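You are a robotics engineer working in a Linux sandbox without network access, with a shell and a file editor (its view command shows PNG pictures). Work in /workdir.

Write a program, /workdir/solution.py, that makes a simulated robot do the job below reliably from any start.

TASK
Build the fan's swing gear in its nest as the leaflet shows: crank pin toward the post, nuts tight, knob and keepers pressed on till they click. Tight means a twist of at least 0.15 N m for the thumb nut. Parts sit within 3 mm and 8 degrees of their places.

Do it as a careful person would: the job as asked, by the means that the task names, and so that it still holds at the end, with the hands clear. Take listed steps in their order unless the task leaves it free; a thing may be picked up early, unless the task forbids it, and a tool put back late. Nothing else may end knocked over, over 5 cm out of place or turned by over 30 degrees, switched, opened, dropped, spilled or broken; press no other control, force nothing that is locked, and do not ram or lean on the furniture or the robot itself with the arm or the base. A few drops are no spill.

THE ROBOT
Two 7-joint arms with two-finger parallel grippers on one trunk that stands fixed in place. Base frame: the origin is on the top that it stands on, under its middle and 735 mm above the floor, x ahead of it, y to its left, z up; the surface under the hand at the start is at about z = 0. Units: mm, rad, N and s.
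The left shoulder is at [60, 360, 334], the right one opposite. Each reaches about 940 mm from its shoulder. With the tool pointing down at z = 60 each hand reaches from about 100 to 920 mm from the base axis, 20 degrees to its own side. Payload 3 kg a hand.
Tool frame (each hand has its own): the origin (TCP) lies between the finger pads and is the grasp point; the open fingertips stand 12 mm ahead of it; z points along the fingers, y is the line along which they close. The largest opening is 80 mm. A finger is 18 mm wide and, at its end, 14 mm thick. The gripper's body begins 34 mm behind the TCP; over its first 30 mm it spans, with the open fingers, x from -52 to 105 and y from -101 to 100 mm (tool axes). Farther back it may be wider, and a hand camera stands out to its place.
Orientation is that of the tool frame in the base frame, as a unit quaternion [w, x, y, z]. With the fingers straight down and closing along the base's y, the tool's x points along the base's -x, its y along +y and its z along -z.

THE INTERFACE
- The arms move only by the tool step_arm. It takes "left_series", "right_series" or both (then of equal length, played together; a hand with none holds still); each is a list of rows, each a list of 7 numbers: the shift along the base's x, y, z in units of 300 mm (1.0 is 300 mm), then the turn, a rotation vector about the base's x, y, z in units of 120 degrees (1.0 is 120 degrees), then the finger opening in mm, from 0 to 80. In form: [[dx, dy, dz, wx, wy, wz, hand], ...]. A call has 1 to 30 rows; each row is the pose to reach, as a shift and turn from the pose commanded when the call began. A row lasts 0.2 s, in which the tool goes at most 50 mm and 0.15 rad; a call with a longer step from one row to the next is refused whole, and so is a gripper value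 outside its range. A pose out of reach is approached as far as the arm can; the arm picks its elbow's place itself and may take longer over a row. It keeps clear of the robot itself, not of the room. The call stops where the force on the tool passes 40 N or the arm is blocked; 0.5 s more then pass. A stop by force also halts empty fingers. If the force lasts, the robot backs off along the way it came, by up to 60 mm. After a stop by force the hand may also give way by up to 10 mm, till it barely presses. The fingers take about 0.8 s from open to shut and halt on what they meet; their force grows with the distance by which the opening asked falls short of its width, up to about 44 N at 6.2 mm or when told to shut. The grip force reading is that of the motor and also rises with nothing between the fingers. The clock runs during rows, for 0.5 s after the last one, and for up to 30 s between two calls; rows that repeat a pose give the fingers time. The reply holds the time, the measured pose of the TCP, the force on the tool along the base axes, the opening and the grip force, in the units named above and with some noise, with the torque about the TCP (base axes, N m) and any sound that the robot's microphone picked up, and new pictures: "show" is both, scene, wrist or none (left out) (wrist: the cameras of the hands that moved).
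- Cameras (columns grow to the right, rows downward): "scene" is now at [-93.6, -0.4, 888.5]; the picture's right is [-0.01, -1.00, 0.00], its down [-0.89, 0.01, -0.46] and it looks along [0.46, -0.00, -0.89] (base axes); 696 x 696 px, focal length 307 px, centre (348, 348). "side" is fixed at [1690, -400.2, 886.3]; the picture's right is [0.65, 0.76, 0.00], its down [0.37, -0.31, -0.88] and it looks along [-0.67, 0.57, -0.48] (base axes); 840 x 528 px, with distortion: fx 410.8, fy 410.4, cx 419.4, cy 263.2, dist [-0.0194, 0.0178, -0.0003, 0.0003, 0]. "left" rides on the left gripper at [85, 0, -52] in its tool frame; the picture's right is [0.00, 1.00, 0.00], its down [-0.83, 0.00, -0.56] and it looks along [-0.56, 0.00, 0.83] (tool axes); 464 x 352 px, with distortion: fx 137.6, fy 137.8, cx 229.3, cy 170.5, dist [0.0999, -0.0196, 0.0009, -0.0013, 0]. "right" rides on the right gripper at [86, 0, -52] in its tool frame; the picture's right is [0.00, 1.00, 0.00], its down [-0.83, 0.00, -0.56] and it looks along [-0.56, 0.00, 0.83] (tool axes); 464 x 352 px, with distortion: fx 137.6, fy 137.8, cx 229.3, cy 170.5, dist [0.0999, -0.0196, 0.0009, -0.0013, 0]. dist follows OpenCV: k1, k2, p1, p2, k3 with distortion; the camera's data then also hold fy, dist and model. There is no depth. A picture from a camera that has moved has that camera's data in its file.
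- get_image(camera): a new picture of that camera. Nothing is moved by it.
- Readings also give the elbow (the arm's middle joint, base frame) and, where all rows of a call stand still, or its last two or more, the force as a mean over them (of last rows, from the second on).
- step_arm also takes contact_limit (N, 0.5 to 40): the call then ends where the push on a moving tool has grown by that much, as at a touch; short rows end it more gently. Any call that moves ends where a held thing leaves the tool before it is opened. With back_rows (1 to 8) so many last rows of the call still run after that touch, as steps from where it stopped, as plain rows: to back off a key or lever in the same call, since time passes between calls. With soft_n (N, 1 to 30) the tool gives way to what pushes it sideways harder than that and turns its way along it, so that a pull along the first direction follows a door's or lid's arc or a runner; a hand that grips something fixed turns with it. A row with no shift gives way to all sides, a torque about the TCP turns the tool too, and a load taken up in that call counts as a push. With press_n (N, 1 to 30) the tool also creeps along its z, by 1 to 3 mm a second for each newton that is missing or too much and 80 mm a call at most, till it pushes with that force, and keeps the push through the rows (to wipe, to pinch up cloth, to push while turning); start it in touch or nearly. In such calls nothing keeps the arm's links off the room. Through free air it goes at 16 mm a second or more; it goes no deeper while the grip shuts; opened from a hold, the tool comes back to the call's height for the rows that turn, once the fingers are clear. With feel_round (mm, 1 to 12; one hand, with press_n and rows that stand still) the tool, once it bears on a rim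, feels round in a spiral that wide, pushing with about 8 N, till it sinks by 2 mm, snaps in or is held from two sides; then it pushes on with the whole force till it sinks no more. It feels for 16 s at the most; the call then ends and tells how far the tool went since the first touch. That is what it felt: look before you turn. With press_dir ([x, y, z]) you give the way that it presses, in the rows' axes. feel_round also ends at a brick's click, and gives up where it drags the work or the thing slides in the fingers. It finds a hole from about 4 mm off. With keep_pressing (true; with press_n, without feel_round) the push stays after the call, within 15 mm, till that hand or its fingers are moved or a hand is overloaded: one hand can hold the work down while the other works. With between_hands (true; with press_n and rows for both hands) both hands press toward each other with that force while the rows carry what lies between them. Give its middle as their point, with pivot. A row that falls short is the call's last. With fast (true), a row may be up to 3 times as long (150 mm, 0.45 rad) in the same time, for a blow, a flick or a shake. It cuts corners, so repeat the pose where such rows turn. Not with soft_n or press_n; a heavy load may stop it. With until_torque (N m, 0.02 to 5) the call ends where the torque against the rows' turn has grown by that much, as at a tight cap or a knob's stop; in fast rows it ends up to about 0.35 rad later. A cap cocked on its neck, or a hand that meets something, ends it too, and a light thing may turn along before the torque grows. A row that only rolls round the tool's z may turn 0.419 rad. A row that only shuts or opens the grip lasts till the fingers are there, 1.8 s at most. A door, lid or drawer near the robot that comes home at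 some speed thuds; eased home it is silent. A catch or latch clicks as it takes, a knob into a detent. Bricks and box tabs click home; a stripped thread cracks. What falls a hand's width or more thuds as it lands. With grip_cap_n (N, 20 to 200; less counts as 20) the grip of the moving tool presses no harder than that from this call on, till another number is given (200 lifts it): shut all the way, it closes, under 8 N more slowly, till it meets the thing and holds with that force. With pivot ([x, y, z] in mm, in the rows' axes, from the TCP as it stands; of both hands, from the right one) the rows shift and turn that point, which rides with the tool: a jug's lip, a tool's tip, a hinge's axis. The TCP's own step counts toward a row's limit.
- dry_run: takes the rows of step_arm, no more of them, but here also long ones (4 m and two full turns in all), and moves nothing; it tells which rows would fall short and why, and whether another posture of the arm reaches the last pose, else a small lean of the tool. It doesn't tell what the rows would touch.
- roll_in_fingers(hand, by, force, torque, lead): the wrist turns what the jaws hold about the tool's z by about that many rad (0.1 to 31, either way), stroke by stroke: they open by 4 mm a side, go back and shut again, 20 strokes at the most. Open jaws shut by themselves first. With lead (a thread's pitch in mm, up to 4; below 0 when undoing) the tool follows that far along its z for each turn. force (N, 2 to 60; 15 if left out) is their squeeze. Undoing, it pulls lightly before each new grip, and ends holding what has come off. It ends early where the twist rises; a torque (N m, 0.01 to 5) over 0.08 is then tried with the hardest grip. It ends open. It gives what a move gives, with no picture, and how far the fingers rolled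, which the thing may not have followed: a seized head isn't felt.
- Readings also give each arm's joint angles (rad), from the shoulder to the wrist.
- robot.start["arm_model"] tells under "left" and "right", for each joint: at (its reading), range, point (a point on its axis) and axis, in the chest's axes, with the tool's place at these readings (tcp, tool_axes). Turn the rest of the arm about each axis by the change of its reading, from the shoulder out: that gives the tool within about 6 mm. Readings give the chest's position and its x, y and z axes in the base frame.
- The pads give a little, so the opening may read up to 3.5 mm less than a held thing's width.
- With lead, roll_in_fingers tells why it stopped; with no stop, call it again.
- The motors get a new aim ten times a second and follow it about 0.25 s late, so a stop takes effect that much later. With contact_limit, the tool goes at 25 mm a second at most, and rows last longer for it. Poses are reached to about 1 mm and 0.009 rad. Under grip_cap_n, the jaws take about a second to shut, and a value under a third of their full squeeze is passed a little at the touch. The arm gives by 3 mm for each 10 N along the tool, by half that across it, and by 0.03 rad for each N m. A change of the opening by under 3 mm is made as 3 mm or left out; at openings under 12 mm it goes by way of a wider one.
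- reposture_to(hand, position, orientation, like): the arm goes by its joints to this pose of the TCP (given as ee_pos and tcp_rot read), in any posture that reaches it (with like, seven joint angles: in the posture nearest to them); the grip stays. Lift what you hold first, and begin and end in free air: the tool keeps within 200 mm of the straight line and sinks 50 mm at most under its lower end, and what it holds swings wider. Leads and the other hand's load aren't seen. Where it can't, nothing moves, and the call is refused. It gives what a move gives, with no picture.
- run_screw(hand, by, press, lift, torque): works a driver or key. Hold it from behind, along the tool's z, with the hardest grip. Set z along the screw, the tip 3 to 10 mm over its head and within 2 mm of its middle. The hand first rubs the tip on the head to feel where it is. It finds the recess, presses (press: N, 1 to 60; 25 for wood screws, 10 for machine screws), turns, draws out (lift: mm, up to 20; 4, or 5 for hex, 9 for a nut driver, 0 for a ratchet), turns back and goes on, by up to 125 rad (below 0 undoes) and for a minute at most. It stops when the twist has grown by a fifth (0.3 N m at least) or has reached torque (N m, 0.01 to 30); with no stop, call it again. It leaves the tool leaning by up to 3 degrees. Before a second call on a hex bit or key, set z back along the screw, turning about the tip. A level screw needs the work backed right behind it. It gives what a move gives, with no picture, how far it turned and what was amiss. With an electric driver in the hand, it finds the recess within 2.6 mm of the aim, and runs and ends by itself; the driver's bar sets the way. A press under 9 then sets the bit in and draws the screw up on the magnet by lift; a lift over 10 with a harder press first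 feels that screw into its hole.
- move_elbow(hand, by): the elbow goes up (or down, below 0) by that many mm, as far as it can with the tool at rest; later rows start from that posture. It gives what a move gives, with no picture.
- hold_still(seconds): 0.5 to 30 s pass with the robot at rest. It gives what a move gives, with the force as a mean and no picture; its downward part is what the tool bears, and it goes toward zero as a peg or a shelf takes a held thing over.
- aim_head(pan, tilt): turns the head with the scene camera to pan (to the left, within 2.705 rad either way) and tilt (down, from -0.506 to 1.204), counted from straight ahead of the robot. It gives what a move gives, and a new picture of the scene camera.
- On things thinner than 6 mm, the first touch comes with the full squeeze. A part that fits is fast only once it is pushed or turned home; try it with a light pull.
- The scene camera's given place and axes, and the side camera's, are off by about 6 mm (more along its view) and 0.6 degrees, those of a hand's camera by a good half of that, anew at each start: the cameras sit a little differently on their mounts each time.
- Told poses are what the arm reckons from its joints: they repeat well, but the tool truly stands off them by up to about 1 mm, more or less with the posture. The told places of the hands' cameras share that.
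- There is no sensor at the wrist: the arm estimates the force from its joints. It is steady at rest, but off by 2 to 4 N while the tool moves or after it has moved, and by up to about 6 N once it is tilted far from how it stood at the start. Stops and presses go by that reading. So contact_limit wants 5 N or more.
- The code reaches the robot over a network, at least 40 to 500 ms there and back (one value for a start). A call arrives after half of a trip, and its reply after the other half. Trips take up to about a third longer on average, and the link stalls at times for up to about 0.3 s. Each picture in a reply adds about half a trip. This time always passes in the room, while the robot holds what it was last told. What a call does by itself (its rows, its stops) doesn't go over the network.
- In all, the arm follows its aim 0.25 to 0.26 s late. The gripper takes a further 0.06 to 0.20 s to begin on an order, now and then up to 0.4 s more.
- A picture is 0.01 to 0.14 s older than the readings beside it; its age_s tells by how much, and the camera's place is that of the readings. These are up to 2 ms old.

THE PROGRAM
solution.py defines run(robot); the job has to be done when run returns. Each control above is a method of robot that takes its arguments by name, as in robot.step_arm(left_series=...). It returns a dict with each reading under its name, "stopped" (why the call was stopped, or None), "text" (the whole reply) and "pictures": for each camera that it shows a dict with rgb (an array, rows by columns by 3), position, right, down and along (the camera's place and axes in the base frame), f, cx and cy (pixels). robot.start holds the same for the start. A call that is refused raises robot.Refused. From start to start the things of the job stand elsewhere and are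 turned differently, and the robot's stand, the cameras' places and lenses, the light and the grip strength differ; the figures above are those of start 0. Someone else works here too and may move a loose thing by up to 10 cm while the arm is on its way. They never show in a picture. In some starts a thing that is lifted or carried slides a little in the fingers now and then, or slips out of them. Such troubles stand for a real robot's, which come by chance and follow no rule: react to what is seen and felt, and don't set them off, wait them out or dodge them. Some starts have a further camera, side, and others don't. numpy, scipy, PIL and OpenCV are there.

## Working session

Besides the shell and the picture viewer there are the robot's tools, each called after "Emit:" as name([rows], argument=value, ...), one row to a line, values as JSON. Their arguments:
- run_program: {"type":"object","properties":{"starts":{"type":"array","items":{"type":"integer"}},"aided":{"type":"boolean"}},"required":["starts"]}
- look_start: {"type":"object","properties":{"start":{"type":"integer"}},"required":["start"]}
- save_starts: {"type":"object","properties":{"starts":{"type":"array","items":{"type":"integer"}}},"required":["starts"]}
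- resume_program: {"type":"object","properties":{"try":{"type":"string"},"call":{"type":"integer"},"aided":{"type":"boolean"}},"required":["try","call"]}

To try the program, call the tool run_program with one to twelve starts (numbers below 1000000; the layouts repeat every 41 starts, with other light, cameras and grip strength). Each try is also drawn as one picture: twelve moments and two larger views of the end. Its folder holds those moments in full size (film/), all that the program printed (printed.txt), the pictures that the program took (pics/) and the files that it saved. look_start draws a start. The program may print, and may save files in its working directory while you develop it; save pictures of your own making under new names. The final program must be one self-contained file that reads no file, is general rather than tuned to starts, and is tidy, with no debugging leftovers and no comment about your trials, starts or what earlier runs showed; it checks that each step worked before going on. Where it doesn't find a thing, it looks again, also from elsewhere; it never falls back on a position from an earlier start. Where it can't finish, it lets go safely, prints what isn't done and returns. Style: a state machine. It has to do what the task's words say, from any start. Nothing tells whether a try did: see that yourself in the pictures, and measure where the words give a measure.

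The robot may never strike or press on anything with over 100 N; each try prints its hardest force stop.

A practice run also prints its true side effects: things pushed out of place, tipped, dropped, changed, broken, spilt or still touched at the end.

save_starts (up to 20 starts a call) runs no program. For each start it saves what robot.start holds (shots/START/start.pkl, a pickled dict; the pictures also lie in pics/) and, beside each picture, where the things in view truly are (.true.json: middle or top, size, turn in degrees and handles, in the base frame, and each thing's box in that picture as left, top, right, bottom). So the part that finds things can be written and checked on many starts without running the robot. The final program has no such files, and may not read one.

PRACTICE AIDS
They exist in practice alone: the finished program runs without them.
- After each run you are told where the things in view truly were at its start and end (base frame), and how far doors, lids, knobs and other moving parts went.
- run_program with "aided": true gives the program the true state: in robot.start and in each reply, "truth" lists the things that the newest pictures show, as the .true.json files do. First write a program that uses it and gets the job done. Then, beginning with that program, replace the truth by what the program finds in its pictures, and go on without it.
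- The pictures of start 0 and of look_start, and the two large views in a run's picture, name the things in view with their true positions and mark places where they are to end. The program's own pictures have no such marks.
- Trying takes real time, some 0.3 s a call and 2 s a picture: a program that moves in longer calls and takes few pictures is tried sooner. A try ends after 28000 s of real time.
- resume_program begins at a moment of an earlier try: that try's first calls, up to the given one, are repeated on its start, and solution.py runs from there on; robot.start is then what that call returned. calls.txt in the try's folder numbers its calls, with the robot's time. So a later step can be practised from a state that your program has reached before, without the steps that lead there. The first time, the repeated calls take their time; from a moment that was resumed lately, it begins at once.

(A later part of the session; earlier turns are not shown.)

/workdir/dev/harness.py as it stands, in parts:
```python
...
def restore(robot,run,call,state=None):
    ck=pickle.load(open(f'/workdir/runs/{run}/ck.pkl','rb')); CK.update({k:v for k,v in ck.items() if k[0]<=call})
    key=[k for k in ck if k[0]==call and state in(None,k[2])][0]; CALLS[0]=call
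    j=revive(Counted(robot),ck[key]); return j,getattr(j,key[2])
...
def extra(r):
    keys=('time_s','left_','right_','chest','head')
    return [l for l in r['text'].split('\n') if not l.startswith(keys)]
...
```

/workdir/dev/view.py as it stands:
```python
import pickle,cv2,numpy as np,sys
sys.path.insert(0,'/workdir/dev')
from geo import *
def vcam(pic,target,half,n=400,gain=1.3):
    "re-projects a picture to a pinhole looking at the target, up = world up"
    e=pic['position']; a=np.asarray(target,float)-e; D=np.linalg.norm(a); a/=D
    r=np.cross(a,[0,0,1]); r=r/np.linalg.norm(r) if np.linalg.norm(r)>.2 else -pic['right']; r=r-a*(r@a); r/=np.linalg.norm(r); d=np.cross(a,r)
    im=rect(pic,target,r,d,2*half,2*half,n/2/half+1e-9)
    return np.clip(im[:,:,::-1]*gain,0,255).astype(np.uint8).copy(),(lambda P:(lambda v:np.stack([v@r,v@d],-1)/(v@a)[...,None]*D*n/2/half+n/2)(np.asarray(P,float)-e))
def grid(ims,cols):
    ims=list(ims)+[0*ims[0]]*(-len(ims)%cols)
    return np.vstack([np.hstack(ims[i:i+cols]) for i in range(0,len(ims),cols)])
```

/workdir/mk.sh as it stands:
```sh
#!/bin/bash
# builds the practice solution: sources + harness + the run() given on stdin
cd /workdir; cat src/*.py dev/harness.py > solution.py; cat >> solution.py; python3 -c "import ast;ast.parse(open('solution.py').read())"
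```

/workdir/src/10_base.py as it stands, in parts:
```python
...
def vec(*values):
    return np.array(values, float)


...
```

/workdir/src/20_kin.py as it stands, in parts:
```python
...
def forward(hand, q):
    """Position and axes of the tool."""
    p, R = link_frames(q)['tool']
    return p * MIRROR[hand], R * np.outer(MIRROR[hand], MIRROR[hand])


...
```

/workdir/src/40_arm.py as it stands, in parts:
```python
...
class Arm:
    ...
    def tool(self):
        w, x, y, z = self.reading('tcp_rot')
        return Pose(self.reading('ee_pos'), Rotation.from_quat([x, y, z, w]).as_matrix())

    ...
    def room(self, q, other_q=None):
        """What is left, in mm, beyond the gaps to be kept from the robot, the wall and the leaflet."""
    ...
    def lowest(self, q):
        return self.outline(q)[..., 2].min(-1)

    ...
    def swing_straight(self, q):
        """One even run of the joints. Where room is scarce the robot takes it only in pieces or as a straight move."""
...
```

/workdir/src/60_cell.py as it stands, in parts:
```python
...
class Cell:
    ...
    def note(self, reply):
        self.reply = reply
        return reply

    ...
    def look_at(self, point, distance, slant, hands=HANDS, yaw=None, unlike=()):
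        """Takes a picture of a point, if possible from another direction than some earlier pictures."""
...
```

Emit:
run_program(starts=[0,1,4,5,6,7,8,10], aided=true)

```text
start 0: the program ran to its end; ended at 100 s after 55 calls; force stops 0; side effects: none; picture: runs/017_start0/film.png
truly, at the start (base frame, mm): worm shaft middle [294.0, 220.0, 26.0], turned -90.0 degrees; clutch spindle middle [270.0, 300.0, 44.0], turned -90.0 degrees; idler gear middle [428.0, 297.0, 23.0], turned 142.0 degrees; crank gear middle [338.0, 314.0, 44.0], turned -12.0 degrees; worm gear middle [417.0, 244.0, 20.0], turned 165.0 degrees; gear case lid middle [430.0, -175.0, 23.0], turned -90.0 degrees; swing link middle [335.0, -150.0, 23.0], turned -90.0 degrees; thumb nut middle [259.0, -103.0, 19.0], turned -156.0 degrees; thumb nut middle [140.0, -249.0, 7.0], turned 85.0 degrees; pull knob middle [204.0, -385.0, 9.0], turned 158.0 degrees; link keeper middle [477.0, -273.0, 18.0], turned -108.0 degrees; link keeper middle [331.0, -378.0, 6.0], turned -165.0 degrees; swing gear leaflet middle [632.0, 50.0, 133.0], turned -90.0 degrees; gear case middle [360.0, 32.0, 45.0], turned -90.0 degrees; swing gear board middle [360.0, 50.0, 14.0], turned -90.0 degrees
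truly, at the end (base frame, mm): worm shaft middle [294.0, 220.0, 26.0], turned -90.0 degrees; clutch spindle middle [270.0, 300.0, 44.0], turned -90.0 degrees; idler gear middle [428.0, 297.0, 23.0], turned 142.0 degrees; crank gear middle [338.0, 314.0, 44.0], turned -12.0 degrees; worm gear middle [417.0, 244.0, 20.0], turned 165.0 degrees; clutch spring middle [202.0, -199.0, 17.0], turned 65.0 degrees; gear case lid middle [430.0, -175.0, 23.0], turned -90.0 degrees; swing link middle [335.0, -150.0, 23.0], turned -90.0 degrees; thumb nut middle [259.0, -103.0, 19.0], turned -156.0 degrees; thumb nut middle [140.0, -249.0, 7.0], turned 85.0 degrees; pull knob middle [204.0, -385.0, 9.0], turned 158.0 degrees; link keeper middle [477.0, -273.0, 18.0], turned -108.0 degrees; link keeper middle [331.0, -378.0, 6.0], turned -165.0 degrees; gear case middle [360.0, 32.0, 45.0], turned -90.0 degrees; swing gear board middle [360.0, 50.0, 14.0], turned -90.0 degrees
case True [357.84  45.35  12.  ] -0.2851637208779507
support 0.7854050397872925 [360.23  49.86  11.86] -0.09318614823613468 [(array([ -1.  ,   0.22, -10.49]), array([0.16, 0.26, 0.23])), (array([-4.24, -1.24, -9.86]), array([0.2 , 0.12, 0.1 ]))] 1.9782878339999999 56.4
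surveyed 92.2
{'name': 'clutch spring', 'centre': [202.0, -199.0, 17.0], 'size': [13.0, 13.0, 10.0], 'yaw': 65.0, 'tilt': 0, 'foot_top_z': [12.0, 22.0]}
[55] t=100 pic=17 step 0 worm shaft: choose

start 1: the program ran to its end; ended at 127 s after 62 calls; force stops 0; side effects: none; picture: runs/017_start1/film.png
truly, at the start (base frame, mm): worm shaft middle [294.0, 120.0, 26.0], turned -90.0 degrees; clutch spindle middle [270.0, 200.0, 44.0], turned -90.0 degrees; idler gear middle [405.0, 319.0, 23.0], turned 19.0 degrees; crank gear middle [361.0, 212.0, 44.0], turned -36.0 degrees; worm gear middle [499.0, 28.0, 20.0], turned -34.0 degrees; gear case lid middle [430.0, -275.0, 23.0], turned -90.0 degrees; swing link middle [335.0, -250.0, 23.0], turned -90.0 degrees; thumb nut middle [238.0, -245.0, 19.0], turned -55.0 degrees; pull knob middle [189.0, -345.0, 9.0], turned 80.0 degrees; link keeper middle [363.0, -436.0, 18.0], turned 50.0 degrees; link keeper middle [416.0, -363.0, 18.0], turned 66.0 degrees; swing gear leaflet middle [632.0, -50.0, 133.0], turned -90.0 degrees; gear case middle [360.0, -68.0, 45.0], turned -90.0 degrees; swing gear board middle [360.0, -50.0, 14.0], turned -90.0 degrees
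truly, at the end (base frame, mm): worm shaft middle [294.0, 120.0, 26.0], turned -90.0 degrees; clutch spindle middle [270.0, 200.0, 44.0], turned -90.0 degrees; idler gear middle [405.0, 319.0, 23.0], turned 19.0 degrees; crank gear middle [361.0, 212.0, 44.0], turned -36.0 degrees; worm gear middle [499.0, 28.0, 20.0], turned -34.0 degrees; clutch spring middle [101.0, -177.0, 5.0], turned -139.0 degrees; gear case lid middle [430.0, -275.0, 23.0], turned -90.0 degrees; swing link middle [335.0, -250.0, 23.0], turned -90.0 degrees; thumb nut middle [238.0, -245.0, 19.0], turned -55.0 degrees; thumb nut middle [201.0, -479.0, 9.0], turned -6.0 degrees; pull knob middle [189.0, -345.0, 9.0], turned 80.0 degrees; link keeper middle [363.0, -436.0, 18.0], turned 50.0 degrees; gear case middle [360.0, -68.0, 45.0], turned -90.0 degrees; swing gear board middle [360.0, -50.0, 14.0], turned -90.0 degrees
case True [358.49 -49.62  12.  ] -0.5450376751536349
support 0.7985770106315613 [360.02 -49.92  12.1 ] 0.027821939990255208 [(array([ 0.44, -0.57, -0.54]), array([0.26, 0.17, 0.13])), (array([-0.53,  1.72, -8.5 ]), array([-0.  ,  0.19,  0.07]))] 2.183663626 53.5
surveyed 91.1
{'name': 'clutch spring', 'centre': [101.0, -177.0, 5.0], 'size': [13.0, 13.0, 10.0], 'yaw': -139.0, 'tilt': 0, 'foot_top_z': [0.0, 10.0]}
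{'name': 'thumb nut', 'centre': [201.0, -479.0, 9.0], 'size': [25.0, 24.0, 13.0], 'yaw': -6.0, 'tilt': 33, 'foot_top_z': [-3.0, 21.0]}
[58] t=127 pic=19 step 0 worm shaft: choose

start 4: the program ran to its end; ended at 100 s after 54 calls; force stops 0; side effects: none; picture: runs/017_start4/film.png
truly, at the start (base frame, mm): worm shaft middle [245.0, 270.0, 26.0], turned -90.0 degrees; clutch spindle middle [220.0, 350.0, 44.0], turned -90.0 degrees; idler gear middle [389.0, 441.0, 23.0], turned -169.0 degrees; crank gear middle [269.0, 400.0, 44.0], turned 152.0 degrees; worm gear middle [424.0, 153.0, 20.0], turned -7.0 degrees; gear case lid middle [359.0, -300.0, 23.0], turned 93.0 degrees; swing link middle [285.0, -100.0, 23.0], turned -90.0 degrees; thumb nut middle [234.0, -49.0, 19.0], turned 103.0 degrees; thumb nut middle [59.0, -223.0, 7.0], turned -36.0 degrees; pull knob middle [206.0, -209.0, 21.0], turned -132.0 degrees; link keeper middle [409.0, -189.0, 18.0], turned 47.0 degrees; swing gear leaflet middle [582.0, 100.0, 133.0], turned -90.0 degrees; gear case middle [310.0, 82.0, 45.0], turned -90.0 degrees; swing gear board middle [310.0, 100.0, 14.0], turned -90.0 degrees
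truly, at the end (base frame, mm): worm shaft middle [245.0, 270.0, 26.0], turned -90.0 degrees; clutch spindle middle [220.0, 350.0, 44.0], turned -90.0 degrees; idler gear middle [389.0, 441.0, 23.0], turned -169.0 degrees; crank gear middle [269.0, 400.0, 44.0], turned 152.0 degrees; worm gear middle [424.0, 153.0, 20.0], turned -7.0 degrees; clutch spring middle [151.0, -163.0, 17.0], turned 59.0 degrees; gear case lid middle [359.0, -300.0, 23.0], turned 93.0 degrees; swing link middle [285.0, -100.0, 23.0], turned -90.0 degrees; thumb nut middle [234.0, -49.0, 19.0], turned 103.0 degrees; thumb nut middle [59.0, -223.0, 7.0], turned -36.0 degrees; pull knob middle [206.0, -209.0, 21.0], turned -132.0 degrees; link keeper middle [363.0, -122.0, 18.0], turned 102.0 degrees; gear case middle [310.0, 82.0, 45.0], turned -90.0 degrees; swing gear board middle [310.0, 100.0, 14.0], turned -90.0 degrees; speed switch board middle [123.0, 157.0, -154.0], turned -90.0 degrees; folded blue t-shirt middle [122.0, -402.0, -244.0], turned -89.0 degrees
case True [308.96  97.69  12.  ] -0.21905486681096145
support 0.7520277500152588 [309.99  99.89  11.97] -0.05959281359334696 [(array([ 0.24,  0.43, -4.54]), array([0.08, 0.1 , 0.27])), (array([0.42, 2.36, 9.69]), array([0.1 , 0.07, 0.01]))] 2.2294656790000005 48.8
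surveyed 92.0
{'name': 'clutch spring', 'centre': [151.0, -163.0, 17.0], 'size': [13.0, 13.0, 10.0], 'yaw': 59.0, 'tilt': 0, 'foot_top_z': [12.0, 22.0]}
[54] t=100 pic=17 step 0 worm shaft: choose

start 5: the program ran to its end; ended at 100 s after 52 calls; force stops 0; side effects: none; picture: runs/017_start5/film.png
truly, at the start (base frame, mm): worm shaft middle [294.0, 220.0, 26.0], turned -90.0 degrees; clutch spindle middle [270.0, 300.0, 44.0], turned -90.0 degrees; idler gear middle [495.0, 351.0, 23.0], turned -116.0 degrees; crank gear middle [323.0, 329.0, 44.0], turned -113.0 degrees; worm gear middle [482.0, 144.0, 20.0], turned 64.0 degrees; gear case lid middle [455.0, -177.0, 23.0], turned 75.0 degrees; swing link middle [335.0, -150.0, 23.0], turned -90.0 degrees; thumb nut middle [153.0, -77.0, 7.0], turned -1.0 degrees; thumb nut middle [279.0, -277.0, 19.0], turned -15.0 degrees; pull knob middle [164.0, -237.0, 9.0], turned -10.0 degrees; link keeper middle [404.0, -368.0, 18.0], turned -141.0 degrees; link keeper middle [376.0, -291.0, 18.0], turned 150.0 degrees; swing gear leaflet middle [634.0, 38.0, 133.0], turned -90.0 degrees
truly, at the end (base frame, mm): worm shaft middle [294.0, 220.0, 26.0], turned -90.0 degrees; clutch spindle middle [270.0, 300.0, 44.0], turned -90.0 degrees; idler gear middle [495.0, 351.0, 23.0], turned -116.0 degrees; crank gear middle [323.0, 329.0, 44.0], turned -113.0 degrees; worm gear middle [482.0, 144.0, 20.0], turned 64.0 degrees; clutch spring middle [215.0, -133.0, 17.0], turned -136.0 degrees; gear case lid middle [455.0, -177.0, 23.0], turned 75.0 degrees; swing link middle [335.0, -150.0, 23.0], turned -90.0 degrees; thumb nut middle [153.0, -77.0, 7.0], turned -1.0 degrees; thumb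 nut middle [279.0, -277.0, 19.0], turned -15.0 degrees; pull knob middle [164.0, -237.0, 9.0], turned -10.0 degrees; link keeper middle [404.0, -368.0, 18.0], turned -141.0 degrees; link keeper middle [376.0, -291.0, 18.0], turned 150.0 degrees; gear case middle [360.0, 32.0, 45.0], turned -90.0 degrees; swing gear board middle [360.0, 50.0, 14.0], turned -90.0 degrees; swing gear leaflet middle [634.0, 38.0, 133.0], turned -90.0 degrees
case True [360.42  51.41  12.  ] -0.6923252455418619
support 0.7564942240715027 [359.73  50.17  12.09] -0.3403288536323392 [(array([-1.28, -0.17,  3.72]), array([ 0.09,  0.16, -0.14])), (array([ 0.38,  3.11, -5.63]), array([0.01, 0.09, 0.19]))] 2.232398431 52.0
surveyed 91.1
{'name': 'clutch spring', 'centre': [215.0, -133.0, 17.0], 'size': [13.0, 13.0, 10.0], 'yaw': -136.0, 'tilt': 0, 'foot_top_z': [12.0, 22.0]}
[52] t=100 pic=17 step 0 worm shaft: choose

start 6: the program ran to its end; ended at 135 s after 61 calls; force stops 0; side effects: none; picture: runs/017_start6/film.png
truly, at the start (base frame, mm): worm shaft middle [244.0, 270.0, 26.0], turned -90.0 degrees; clutch spindle middle [220.0, 350.0, 44.0], turned -90.0 degrees; idler axle middle [220.0, 420.0, 32.0], turned -90.0 degrees; idler gear middle [277.0, 364.0, 23.0], turned 25.0 degrees; crank gear middle [419.0, 322.0, 44.0], turned 134.0 degrees; worm gear middle [412.0, 129.0, 20.0], turned 179.0 degrees; clutch spring middle [132.0, -101.0, 5.0], turned 139.0 degrees; gear case lid middle [320.0, -340.0, 19.0], turned -5.0 degrees; swing link middle [285.0, -100.0, 23.0], turned -90.0 degrees; thumb nut middle [155.0, -148.0, 19.0], turned 107.0 degrees; thumb nut middle [-3.0, -190.0, 7.0], turned -35.0 degrees; pull knob middle [180.0, -247.0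, 21.0], turned 59.0 degrees; link keeper middle [317.0, -217.0, 18.0], turned 115.0 degrees; swing gear leaflet middle [590.0, 111.0, 133.0], turned -90.0 degrees
truly, at the end (base frame, mm): worm shaft middle [244.0, 270.0, 26.0], turned -90.0 degrees; clutch spindle middle [220.0, 350.0, 44.0], turned -90.0 degrees; idler axle middle [220.0, 420.0, 32.0], turned -90.0 degrees; idler gear middle [277.0, 364.0, 23.0], turned 25.0 degrees; crank gear middle [419.0, 322.0, 44.0], turned 134.0 degrees; worm gear middle [412.0, 129.0, 20.0], turned 179.0 degrees; clutch spring middle [132.0, -101.0, 5.0], turned 139.0 degrees; gear case lid middle [320.0, -340.0, 19.0], turned -5.0 degrees; swing link middle [285.0, -100.0, 23.0], turned -90.0 degrees; thumb nut middle [155.0, -148.0, 19.0], turned 107.0 degrees; thumb nut middle [-3.0, -190.0, 7.0], turned -35.0 degrees; pull knob middle [180.0, -247.0, 21.0], turned 59.0 degrees; link keeper middle [317.0, -217.0, 18.0], turned 115.0 degrees; link keeper middle [345.0, -253.0, 18.0], turned -113.0 degrees; folded blue t-shirt middle [122.0, -402.0, -244.0], turned -89.0 degrees; gear case middle [310.0, 82.0, 45.0], turned -90.0 degrees
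case True [306.47  99.97  12.  ] -0.26590289107409476
support 0.6770419478416443 [309.8  100.5   12.27] -0.08630075931425864 [(array([ 1.91, -0.6 , -2.31]), array([-0.2 ,  0.15,  0.11])), (array([ 2.82, -0.21, -2.49]), array([-0.05,  0.19,  0.1 ]))] 2.018954982 55.8
surveyed 106.7
{'name': 'clutch spring', 'centre': [132.0, -101.0, 5.0], 'size': [13.0, 13.0, 10.0], 'yaw': 139.0, 'tilt': 0, 'foot_top_z': [0.0, 10.0]}
{'name': 'gear case lid', 'centre': [320.0, -340.0, 19.0], 'size': [116.0, 100.0, 22.0], 'yaw': -5.0, 'tilt': 13, 'foot_top_z': [-5.0, 42.0]}
[61] t=134 pic=19 step 0 worm shaft: choose

start 7: the program ran to its end; ended at 108 s after 47 calls; force stops 0; side effects: none; picture: runs/017_start7/film.png
truly, at the start (base frame, mm): worm shaft middle [294.0, 220.0, 26.0], turned -90.0 degrees; clutch spindle middle [270.0, 300.0, 44.0], turned -90.0 degrees; idler gear middle [360.0, 358.0, 23.0], turned 158.0 degrees; crank gear middle [447.0, 409.0, 44.0], turned -88.0 degrees; worm gear middle [444.0, -75.0, 20.0], turned -130.0 degrees; gear case lid middle [442.0, -210.0, 23.0], turned 12.0 degrees; swing link middle [335.0, -150.0, 23.0], turned -90.0 degrees; thumb nut middle [214.0, -189.0, 19.0], turned -153.0 degrees; thumb nut middle [276.0, -361.0, 19.0], turned -111.0 degrees; pull knob middle [176.0, -283.0, 9.0], turned -154.0 degrees; link keeper middle [420.0, -307.0, 18.0], turned -4.0 degrees; link keeper middle [343.0, -363.0, 18.0], turned -103.0 degrees; swing gear leaflet middle [632.0, 50.0, 133.0], turned -90.0 degrees; gear case middle [360.0, 32.0, 45.0], turned -90.0 degrees; swing gear board middle [360.0, 50.0, 14.0], turned -90.0 degrees
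truly, at the end (base frame, mm): worm shaft middle [294.0, 220.0, 26.0], turned -90.0 degrees; clutch spindle middle [270.0, 300.0, 44.0], turned -90.0 degrees; idler gear middle [360.0, 358.0, 23.0], turned 158.0 degrees; crank gear middle [447.0, 409.0, 44.0], turned -88.0 degrees; worm gear middle [444.0, -75.0, 20.0], turned -130.0 degrees; clutch spring middle [299.0, -317.0, 17.0], turned 13.0 degrees; gear case lid middle [442.0, -210.0, 23.0], turned 12.0 degrees; swing link middle [335.0, -150.0, 23.0], turned -90.0 degrees; thumb nut middle [214.0, -189.0, 19.0], turned -153.0 degrees; thumb nut middle [276.0, -361.0, 19.0], turned -111.0 degrees; pull knob middle [176.0, -283.0, 9.0], turned -154.0 degrees; link keeper middle [420.0, -307.0, 18.0], turned -4.0 degrees; link keeper middle [343.0, -363.0, 18.0], turned -103.0 degrees; gear case middle [360.0, 32.0, 45.0], turned -90.0 degrees; swing gear board middle [360.0, 50.0, 14.0], turned -90.0 degrees
case True [360.92  53.98  12.  ] -0.032988645457816435
support 0.6804589629173279 [360.28  50.39  11.68] 0.04016373242334151 [(array([1.34, 2.22, 1.65]), array([ 0.22, -0.29,  0.01])), (array([-1.73,  1.02, -4.92]), array([ 0.07,  0.16, -0.11]))] 1.911638145 57.2
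surveyed 97.0
{'name': 'clutch spring', 'centre': [299.0, -317.0, 17.0], 'size': [13.0, 13.0, 10.0], 'yaw': 13.0, 'tilt': 0, 'foot_top_z': [12.0, 22.0]}
[47] t=108 pic=17 step 0 worm shaft: choose

start 8: the program ran to its end; ended at 96 s after 43 calls; force stops 0; side effects: none; picture: runs/017_start8/film.png
truly, at the start (base frame, mm): worm shaft middle [295.0, 220.0, 26.0], turned -90.0 degrees; clutch spindle middle [270.0, 300.0, 44.0], turned -90.0 degrees; idler gear middle [467.0, 354.0, 23.0], turned 21.0 degrees; crank gear middle [370.0, 380.0, 44.0], turned 9.0 degrees; worm gear middle [505.0, 76.0, 20.0], turned -163.0 degrees; gear case lid middle [430.0, -175.0, 23.0], turned -90.0 degrees; swing link middle [335.0, -150.0, 23.0], turned -90.0 degrees; thumb nut middle [221.0, -176.0, 19.0], turned -11.0 degrees; thumb nut middle [209.0, -355.0, 19.0], turned -19.0 degrees; pull knob middle [251.0, -337.0, 21.0], turned 135.0 degrees; swing gear leaflet middle [638.0, 41.0, 133.0], turned -90.0 degrees
truly, at the end (base frame, mm): worm shaft middle [295.0, 220.0, 26.0], turned -90.0 degrees; idler gear middle [467.0, 354.0, 23.0], turned 21.0 degrees; crank gear middle [370.0, 380.0, 44.0], turned 9.0 degrees; worm gear middle [505.0, 76.0, 20.0], turned -163.0 degrees; clutch spring middle [287.0, -219.0, 17.0], turned -129.0 degrees; gear case lid middle [430.0, -175.0, 23.0], turned -90.0 degrees; swing link middle [335.0, -150.0, 23.0], turned -90.0 degrees; thumb nut middle [221.0, -176.0, 19.0], turned -11.0 degrees; thumb nut middle [209.0, -355.0, 19.0], turned -19.0 degrees; pull knob middle [251.0, -337.0, 21.0], turned 135.0 degrees; link keeper middle [422.0, -338.0, 18.0], turned -67.0 degrees; gear case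 middle [360.0, 32.0, 45.0], turned -90.0 degrees; swing gear board middle [360.0, 50.0, 14.0], turned -90.0 degrees; swing gear leaflet middle [638.0, 41.0, 133.0], turned -90.0 degrees
case True [356.97  48.63  12.  ] -0.4103412674282463
support 0.7686959505081177 [360.45  49.88  11.63] -0.319443978103097 [(array([ 0.74, -2.29,  0.89]), array([0.07, 0.33, 0.33])), (array([-1.53, -0.92, -0.6 ]), array([-0.03,  0.17,  0.28]))] 2.229756299 51.6
surveyed 87.7
{'name': 'clutch spring', 'centre': [287.0, -219.0, 17.0], 'size': [13.0, 13.0, 10.0], 'yaw': -129.0, 'tilt': 0, 'foot_top_z': [12.0, 22.0]}
[43] t=96 pic=17 step 0 worm shaft: choose

start 10: the program ran to its end; ended at 92 s after 44 calls; force stops 0; side effects: none; picture: runs/017_start10/film.png
truly, at the start (base frame, mm): worm shaft middle [294.0, 170.0, 26.0], turned -90.0 degrees; clutch spindle middle [270.0, 250.0, 44.0], turned -90.0 degrees; idler gear middle [490.0, 311.0, 23.0], turned 105.0 degrees; crank gear middle [362.0, 419.0, 44.0], turned -26.0 degrees; worm gear middle [377.0, 206.0, 20.0], turned -117.0 degrees; gear case lid middle [481.0, -306.0, 23.0], turned 104.0 degrees; swing link middle [335.0, -200.0, 23.0], turned -90.0 degrees; thumb nut middle [215.0, -251.0, 19.0], turned 142.0 degrees; thumb nut middle [253.0, -401.0, 19.0], turned 32.0 degrees; pull knob middle [185.0, -400.0, 9.0], turned 100.0 degrees; link keeper middle [405.0, -466.0, 6.0], turned 114.0 degrees; link keeper middle [374.0, -375.0, 18.0], turned -18.0 degrees; swing gear leaflet middle [632.0, 0.0, 133.0], turned -90.0 degrees; gear case middle [360.0, -18.0, 45.0], turned -90.0 degrees; swing gear board middle [360.0, 0.0, 14.0], turned -90.0 degrees
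truly, at the end (base frame, mm): worm shaft middle [294.0, 170.0, 26.0], turned -90.0 degrees; clutch spindle middle [270.0, 250.0, 44.0], turned -90.0 degrees; idler gear middle [490.0, 311.0, 23.0], turned 105.0 degrees; crank gear middle [362.0, 419.0, 44.0], turned -26.0 degrees; worm gear middle [377.0, 206.0, 20.0], turned -117.0 degrees; clutch spring middle [299.0, -269.0, 17.0], turned 49.0 degrees; gear case lid middle [481.0, -306.0, 23.0], turned 104.0 degrees; swing link middle [335.0, -200.0, 23.0], turned -90.0 degrees; thumb nut middle [215.0, -251.0, 19.0], turned 142.0 degrees; thumb nut middle [253.0, -401.0, 19.0], turned 32.0 degrees; pull knob middle [185.0, -400.0, 9.0], turned 100.0 degrees; link keeper middle [405.0, -466.0, 6.0], turned 114.0 degrees; link keeper middle [374.0, -375.0, 18.0], turned -18.0 degrees; gear case middle [360.0, -18.0, 45.0], turned -90.0 degrees; swing gear board middle [360.0, 0.0, 14.0], turned -90.0 degrees; swing gear leaflet middle [632.0, 0.0, 133.0], turned -90.0 degrees
case True [359.25   2.68  12.  ] -0.41778761395879804
support 0.795684814453125 [359.83   0.01  12.11] -0.04199125217115295 [(array([-0.66,  0.22,  4.88]), array([0.06, 0.37, 0.28])), (array([-0.26, -1.12, -2.09]), array([-0.19,  0.27,  0.16]))] 1.9026995009999998 47.3
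surveyed 83.3
{'name': 'clutch spring', 'centre': [299.0, -269.0, 17.0], 'size': [13.0, 13.0, 10.0], 'yaw': 49.0, 'tilt': 0, 'foot_top_z': [12.0, 22.0]}
[44] t=92 pic=17 step 0 worm shaft: choose
```

```bash
cd /workdir; sed -n 24,33p runs/016_start1/calls.txt; cat > /tmp/a.py <<'E'
exec(open('dev/load.py').read())
rows=[]
for run in sorted(glob.glob('runs/017_*')):
    T=pickle.load(open(run+'/trace.pkl','rb')); last=None
    for n,name,k,r in T:
        if isinstance(r,str): print(run,n,r,k['hand'],np.array(k['like'])); continue
        if name=='reposture_to' and last:
            h=k['hand']; q0=vec(*last[h+'_joint angles']); q1=vec(*r[h+'_joint angles']); like=vec(*k['like'])
            path=np.linspace(q0,q1,30); p=forward(h,path)[0]
            rows.append((r['time_s']-t0,np.abs(q1-q0).max(),np.linalg.norm(np.diff(p,axis=0),axis=1).sum(),np.abs(q1-like).max(),n,int(run.split('start')[1]),last_name=='get_image'))
        if 'left_joint angles' in r: last=r
        t0=r.get('time_s',None) or t0; last_name=name
rows=np.array(rows); print(len(rows))
A=rows[rows[:,6]==0]
for r in A[np.argsort(A[:,1])][::3]: print(r)
print('big like error'); print(rows[rows[:,3]>0.15])
E
python3 /tmp/a.py
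```

```text
24 53.7 s get_image
25 54.8 s reposture_to
26 57.6 s reposture_to
27 57.9 s get_image
28 61.0 s reposture_to
29 66.3 s reposture_to
30 66.5 s get_image
31 67.6 s reposture_to
32 70.8 s reposture_to
33 71.1 s get_image
runs/017_start1 53 refused it found no way there; nothing moved left [1.25 1.09 0.07 1.   0.47 0.88 1.79]
runs/017_start1 54 refused it found no way there; nothing moved left [1.25 1.09 0.07 1.   0.47 0.88 1.79]
runs/017_start1 55 refused it found no way there; nothing moved left [1.25 1.09 0.07 1.   0.47 0.88 1.79]
runs/017_start1 56 refused it found no way there; nothing moved left [1.25 1.09 0.07 1.   0.47 0.88 1.79]
265
[  1.5    0.11 113.48   0.03  56.     1.     0.  ]
[  1.5    0.39 267.83   0.05  46.     0.     0.  ]
[  2.4    0.57 174.09   0.02  37.     0.     0.  ]
[  2.6    0.66 559.57   0.01   7.     5.     0.  ]
[  2.6    0.66 561.61   0.02   9.     0.     0.  ]
[  1.9    0.68 594.38   0.03   7.    10.     0.  ]
[  2.7    0.7  633.53   0.02  19.     5.     0.  ]
[  2.9    0.7  659.01   0.02  18.     6.     0.  ]
[  2.9    0.71 648.07   0.03   7.     1.     0.  ]
[  3.     0.75 780.66   0.01  57.     6.     0.  ]
[  2.8    0.78 740.33   0.    39.    10.     0.  ]
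[  2.9    0.8  852.42   0.01  26.     8.     0.  ]
[  3.1    0.8  850.39   0.01  26.     7.     0.  ]
[  2.4    0.82 259.17   0.02  42.     1.     0.  ]
[  3.1    0.83 900.44   0.02  29.     6.     0.  ]
[  1.9    0.85 456.99   0.05  10.     5.     0.  ]
[  2.6    0.86 513.96   0.03  27.     0.     0.  ]
[  2.2    0.87 457.07   0.01  10.     8.     0.  ]
[  2.     0.88 489.4    0.07  10.    10.     0.  ]
[  2.2    0.88 650.67   0.02  48.     4.     0.  ]
[  2.     0.89 400.2    0.08  31.    10.     0.  ]
[  2.     0.9  357.76   0.11   9.     4.     0.  ]
[  2.2    0.92 551.01   0.01  43.     4.     0.  ]
[  2.7    1.15 269.     0.02  42.     5.     0.  ]
[  2.6    1.22 478.38   0.01  38.     1.     0.  ]
[ 2.8   1.31 44.41  0.06 25.    6.    0.  ]
[  3.3    1.35 434.17   0.03  38.     6.     0.  ]
[  2.8    1.5  469.58   0.01  49.     0.     0.  ]
[  3.     1.51 470.14   0.01  40.     7.     0.  ]
[  3.7    1.62 542.54   0.03  26.     0.     0.  ]
[  4.1    1.65 567.5    0.02  21.     6.     0.  ]
[  3.4    1.71 552.96   0.05  47.     6.     0.  ]
[  3.8    1.77 214.96   0.08  39.     5.     0.  ]
[  3.3    1.81 821.05   0.04  15.    10.     0.  ]
[  3.2    1.81 830.54   0.04  15.     5.     0.  ]
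[  3.4    1.82 629.12   0.01  18.     5.     0.  ]
[  3.3    1.86 557.14   0.01   8.     0.     0.  ]
[  3.9    2.06 335.25   0.01   2.     6.     0.  ]
[  3.7    2.19 313.9    0.04   2.     5.     0.  ]
[  4.2    2.27 738.97   0.08  28.     6.     0.  ]
[  4.1    2.33 255.44   0.05   2.     7.     0.  ]
[  4.1    2.5  253.69   0.04   2.    10.     0.  ]
[  4.3    2.55 916.04   0.03  53.     1.     0.  ]
[  6.1    3.44 375.45   0.11  36.     5.     0.  ]
[  5.9    3.84 130.26   0.06   5.     0.     0.  ]
big like error
[[  3.9    2.41 672.98   0.19  33.     0.     0.  ]
 [  4.     0.97 212.93   1.07  43.     0.     0.  ]
 [  3.6    1.81 815.62   0.15  15.     1.     0.  ]
 [  3.5    1.48 177.34   0.22  27.     1.     1.  ]
 [  1.9    0.34 213.45   0.22  33.    10.     1.  ]
 [  3.9    2.26 738.31   0.15  28.     4.     0.  ]
 [  4.8    2.4  674.07   0.15  29.     5.     0.  ]
 [  2.9    1.38 197.86   0.17  39.     6.     0.  ]
 [  7.3    2.39 673.58   0.18  25.     7.     1.  ]
 [  2.8    1.28  38.19   0.17  12.     8.     1.  ]]
```

```bash
cd /workdir; ./mk.sh <<'E'
def run(robot):
    j,st=restore(robot,'016_start1',70); c=j.cell; c.reply=robot.start; c.loose=[]; c.active='right'
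    for a in c.arms.values(): a.aim=a.tool; print(a.q)
    a=c.arms['right']; q0=a.q
    c.look_at(c.board((40,340,0)),140,0)
    for n,name,k,r in TRACE:
        if name=='reposture_to':
            print(k['hand'],np.array(k['like']),r if isinstance(r,str) else (r['time_s'],r[k['hand']+'_joint angles'],extra(r)))
    path=np.linspace(q0,a.q,15); print(np.c_[forward('right',path)[0],a.lowest(path),a.room(path)])
E
```

```text
(no output)
```

Emit:
resume_program(try="016_start1", call=28, aided=true)

```text
start 1: the program ran to its end; ended at 68 s after 3 calls; force stops 0; side effects: none; picture: runs/018_start1/film.png
truly, at the start (base frame, mm): worm shaft middle [294.0, 120.0, 26.0], turned -90.0 degrees; clutch spindle middle [270.0, 200.0, 44.0], turned -90.0 degrees; idler gear middle [405.0, 319.0, 23.0], turned 19.0 degrees; crank gear middle [361.0, 212.0, 44.0], turned -36.0 degrees; worm gear middle [499.0, 28.0, 20.0], turned -34.0 degrees; gear case lid middle [430.0, -275.0, 23.0], turned -90.0 degrees; swing link middle [335.0, -250.0, 23.0], turned -90.0 degrees; thumb nut middle [238.0, -245.0, 19.0], turned -55.0 degrees; pull knob middle [189.0, -345.0, 9.0], turned 80.0 degrees; link keeper middle [363.0, -436.0, 18.0], turned 50.0 degrees; link keeper middle [416.0, -363.0, 18.0], turned 66.0 degrees; swing gear leaflet middle [632.0, -50.0, 133.0], turned -90.0 degrees; gear case middle [360.0, -68.0, 45.0], turned -90.0 degrees; swing gear board middle [360.0, -50.0, 14.0], turned -90.0 degrees
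truly, at the end (base frame, mm): worm shaft middle [295.0, 120.0, 26.0], turned -90.0 degrees; clutch spindle middle [270.0, 200.0, 44.0], turned -90.0 degrees; idler axle middle [270.0, 270.0, 32.0], turned -90.0 degrees; idler gear middle [405.0, 319.0, 23.0], turned 19.0 degrees; crank gear middle [555.0, 187.0, 16.0], turned -11.0 degrees; worm gear middle [499.0, 28.0, 20.0], turned -34.0 degrees; gear case lid middle [430.0, -275.0, 23.0], turned -90.0 degrees; swing link middle [335.0, -250.0, 23.0], turned -90.0 degrees; thumb nut middle [238.0, -245.0, 19.0], turned -56.0 degrees; pull knob middle [189.0, -345.0, 9.0], turned 80.0 degrees; link keeper middle [416.0, -363.0, 18.0], turned 66.0 degrees; swing gear board middle [360.0, -50.0, 14.0], turned -90.0 degrees; gear case middle [360.0, -68.0, 45.0], turned -90.0 degrees; swing gear leaflet middle [632.0, -50.0, 133.0], turned -90.0 degrees
[ 0.51 -0.55  0.02  1.4   0.02  1.9  -0.01]
[ 0.63  0.06  0.19  2.69 -0.12  0.37 -1.94]
   SOUND 72 ['heard: thud, thud']
left [ 0.55 -0.55  0.    1.4   0.    1.9   0.  ] (62.1, [0.511, -0.552, 0.016, 1.403, 0.016, 1.897, -0.014], [])
right [ 1.06  0.59 -0.    1.97 -0.83  0.17  1.07] (67.2, [1.066, 0.588, -0.009, 1.965, -0.846, 0.168, 1.082], ['heard: thud, thud'])
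[[340.25 -54.48 115.56 103.14 125.72]
 [348.46 -32.05 117.65 103.28 128.27]
 [355.73  -9.57 119.46 102.93 130.74]
 [362.03  12.92 120.96 102.23 133.16]
 [367.33  35.37 122.16 101.36 135.53]
 [371.59  57.73 123.02 100.5  131.56]
 [374.78  79.98 123.55  99.27 127.25]
 [376.87 102.05 123.74  97.92 124.6 ]
 [377.82 123.9  123.56  96.84 123.55]
 [377.61 145.5  123.03  96.13 124.02]
 [376.2  166.78 122.12  95.89 125.93]
 [373.58 187.71 120.83  96.16 129.18]
 [369.73 208.22 119.16  96.91 127.57]
 [364.63 228.27 117.09  98.12 114.45]
 [358.27 247.8  114.62  99.66 104.04]]
```

```bash
cd /workdir; ls runs/018_start1/film; python3 -c "
import cv2,glob,numpy as np
F=sorted(glob.glob('runs/018_start1/film/*.png')); I=[cv2.imread(f) for f in F]; print([i.shape for i in I])
I=[cv2.resize(i[int(i.shape[0]*.28):int(i.shape[0]*.62),int(i.shape[1]*.22):int(i.shape[1]*.62)],(400,340),interpolation=cv2.INTER_CUBIC) for i in I[:12]]
I+=[0*I[0]]*(12-len(I))
cv2.imwrite('/tmp/a.png',np.vstack([np.hstack(I[i:i+4]) for i in (0,4,8)]))"
```

```text
00_0s.png
01_7s.png
02_15s.png
03_21s.png
04_28s.png
05_35s.png
06_35s.png
07_43s.png
08_51s.png
09_58s.png
10_67s.png
11_68s.png
[(400, 640, 3), (400, 640, 3), (400, 640, 3), (400, 640, 3), (400, 640, 3), (400, 640, 3), (400, 640, 3), (400, 640, 3), (400, 640, 3), (400, 640, 3), (400, 640, 3), (400, 640, 3)]
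```

View /tmp/a.png

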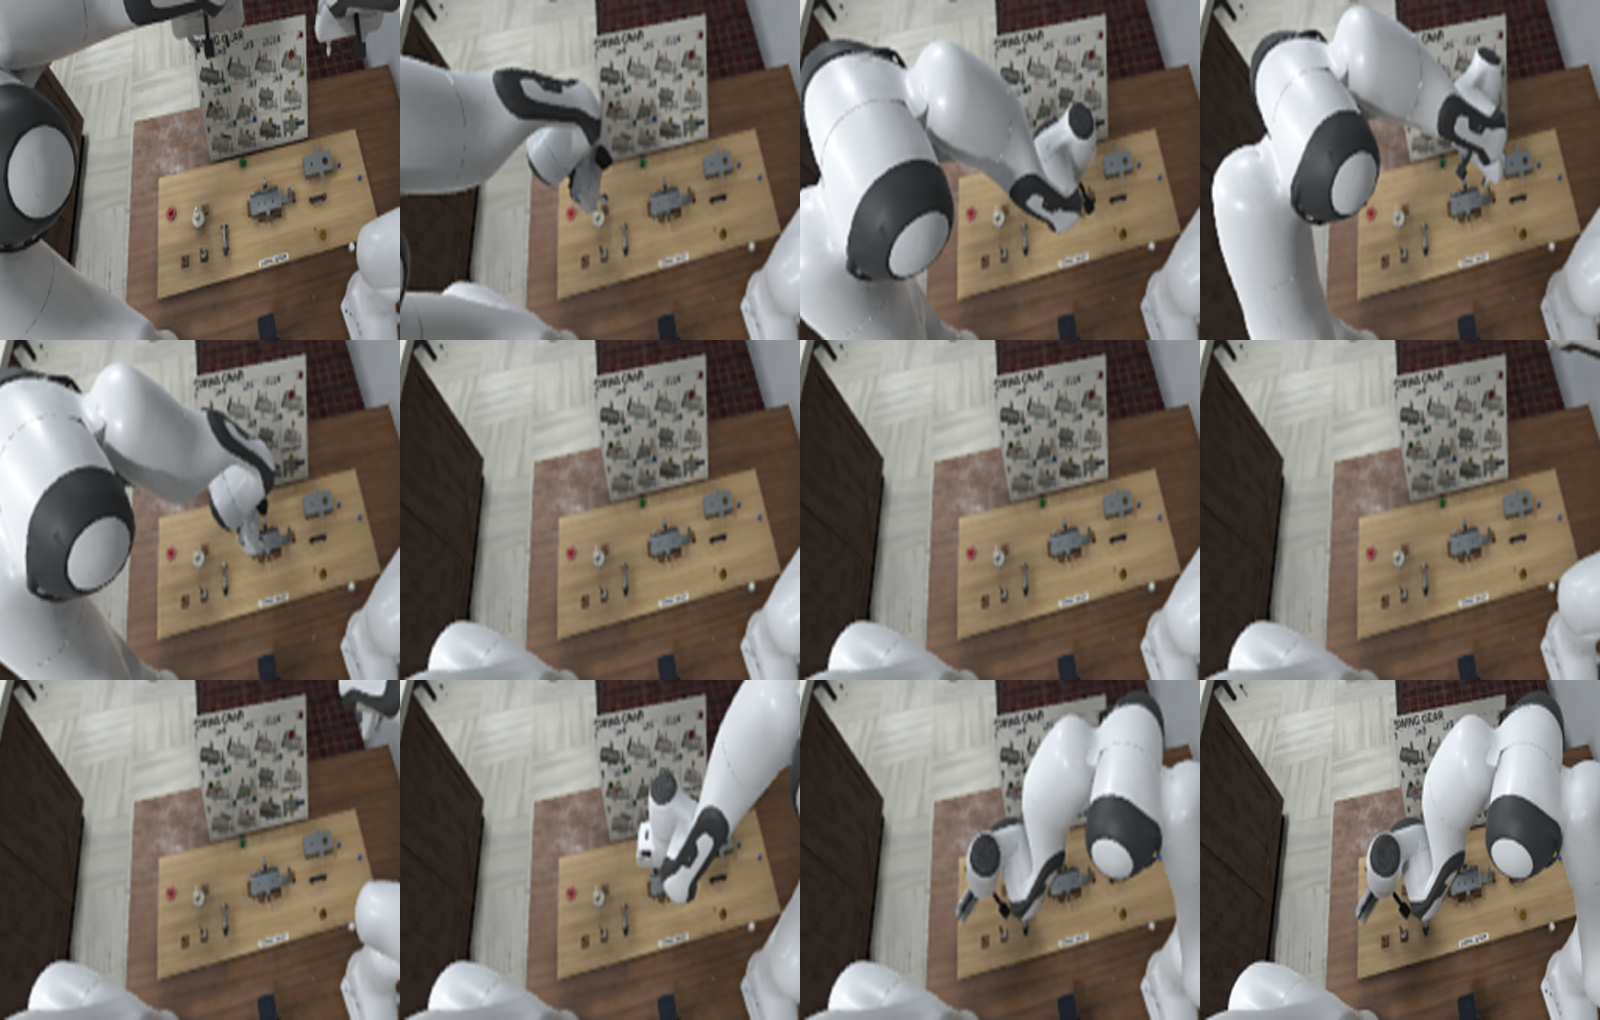

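```bash
cd /workdir; ./mk.sh <<'E'
def run(robot):
    j,st=restore(robot,'016_start1',70); c=j.cell; c.reply=robot.start; c.loose=[]; c.active='right'
    for a in c.arms.values(): a.aim=a.tool
    a=c.arms['right']; q0=a.q; q1=vec(1.06,0.59,0,1.97,-0.83,0.17,1.07)
    def see(): print(c.reply['time_s'],a.tool.p,a.lowest(a.q),[(t['centre'],t['tilt']) for t in robot.get_image(camera='scene')['truth']+robot.get_image(camera='right')['truth'] if 'crank' in t['name']])
    c.note(j.robot.hold_still(seconds=7)); see()
    for s in np.linspace(0,1,9)[1:]:
        a.swing_straight(q0+s*(q1-q0)); see()
    a.swing_straight(q0); see()
    a.swing_straight(q1); see()
E
```

```text
(no output)
```

Emit:
resume_program(try="016_start1", call=28, aided=true)

```text
start 1: the program ran to its end; ended at 99 s after 33 calls; force stops 0; side effects: none; picture: runs/019_start1/film.png
truly, at the start (base frame, mm): worm shaft middle [294.0, 120.0, 26.0], turned -90.0 degrees; clutch spindle middle [270.0, 200.0, 44.0], turned -90.0 degrees; idler gear middle [405.0, 319.0, 23.0], turned 19.0 degrees; crank gear middle [361.0, 212.0, 44.0], turned -36.0 degrees; worm gear middle [499.0, 28.0, 20.0], turned -34.0 degrees; gear case lid middle [430.0, -275.0, 23.0], turned -90.0 degrees; swing link middle [335.0, -250.0, 23.0], turned -90.0 degrees; thumb nut middle [238.0, -245.0, 19.0], turned -55.0 degrees; pull knob middle [189.0, -345.0, 9.0], turned 80.0 degrees; link keeper middle [363.0, -436.0, 18.0], turned 50.0 degrees; link keeper middle [416.0, -363.0, 18.0], turned 66.0 degrees; swing gear leaflet middle [632.0, -50.0, 133.0], turned -90.0 degrees; gear case middle [360.0, -68.0, 45.0], turned -90.0 degrees; swing gear board middle [360.0, -50.0,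 14.0], turned -90.0 degrees
truly, at the end (base frame, mm): worm shaft middle [295.0, 120.0, 26.0], turned -90.0 degrees; clutch spindle middle [270.0, 200.0, 44.0], turned -90.0 degrees; idler axle middle [270.0, 270.0, 32.0], turned -90.0 degrees; idler gear middle [405.0, 319.0, 23.0], turned 19.0 degrees; crank gear middle [555.0, 187.0, 16.0], turned -11.0 degrees; worm gear middle [499.0, 28.0, 20.0], turned -34.0 degrees; gear case lid middle [430.0, -275.0, 23.0], turned -90.0 degrees; swing link middle [335.0, -250.0, 23.0], turned -90.0 degrees; thumb nut middle [238.0, -245.0, 19.0], turned -56.0 degrees; thumb nut middle [201.0, -479.0, 9.0], turned -6.0 degrees; pull knob middle [189.0, -345.0, 9.0], turned 80.0 degrees; swing gear board middle [360.0, -50.0, 14.0], turned -90.0 degrees; gear case middle [360.0, -68.0, 45.0], turned -90.0 degrees; swing gear leaflet middle [632.0, -50.0, 133.0], turned -90.0 degrees
68.8 [340.4 -54.9 115.4] 103.13856018568278 [([361.0, 212.0, 44.0], 0), ([361.0, 212.0, 44.0], 0)]
71.0 [353.9 -15.1 118.5] 102.42751146225419 [([361.0, 212.0, 44.0], 0), ([361.0, 212.0, 44.0], 0)]
73.2 [364.   23.9 120.8] 100.99034946455404 [([361.0, 212.0, 44.0], 0), ([361.0, 212.0, 44.0], 0)]
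75.4 [371.5  63.4 122. ] 98.65568813829348 [([361.0, 212.0, 44.0], 0), ([361.0, 212.0, 44.0], 0)]
77.6 [375.6 102.  122.3] 96.70005827569537 [([361.0, 212.0, 44.0], 0), ([361.0, 212.0, 44.0], 0)]
   SOUND 76 ['heard: thud']
79.8 [376.2 140.1 121. ] 94.52578877554049 [([493.0, 216.0, 34.0], 101), ([545.0, 190.0, 18.0], 112)]
82.2 [373.4 176.9 119.2] 94.9339411688124 [([555.0, 187.0, 16.0], 110), ([555.0, 187.0, 16.0], 110)]
84.3 [366.3 212.5 115.7] 94.55201767885802 [([555.0, 187.0, 16.0], 110), ([555.0, 187.0, 16.0], 110)]
86.6 [356.6 246.9 111.1] 96.08869334593489 [([555.0, 187.0, 16.0], 110), ([555.0, 187.0, 16.0], 110)]
92.3 [340.4 -54.1 115.4] 103.01539865585436 [([555.0, 187.0, 16.0], 110), ([555.0, 187.0, 16.0], 110)]
98.0 [355.8 246.4 111.1] 96.49070888369491 [([555.0, 187.0, 16.0], 110), ([555.0, 187.0, 16.0], 110)]
```

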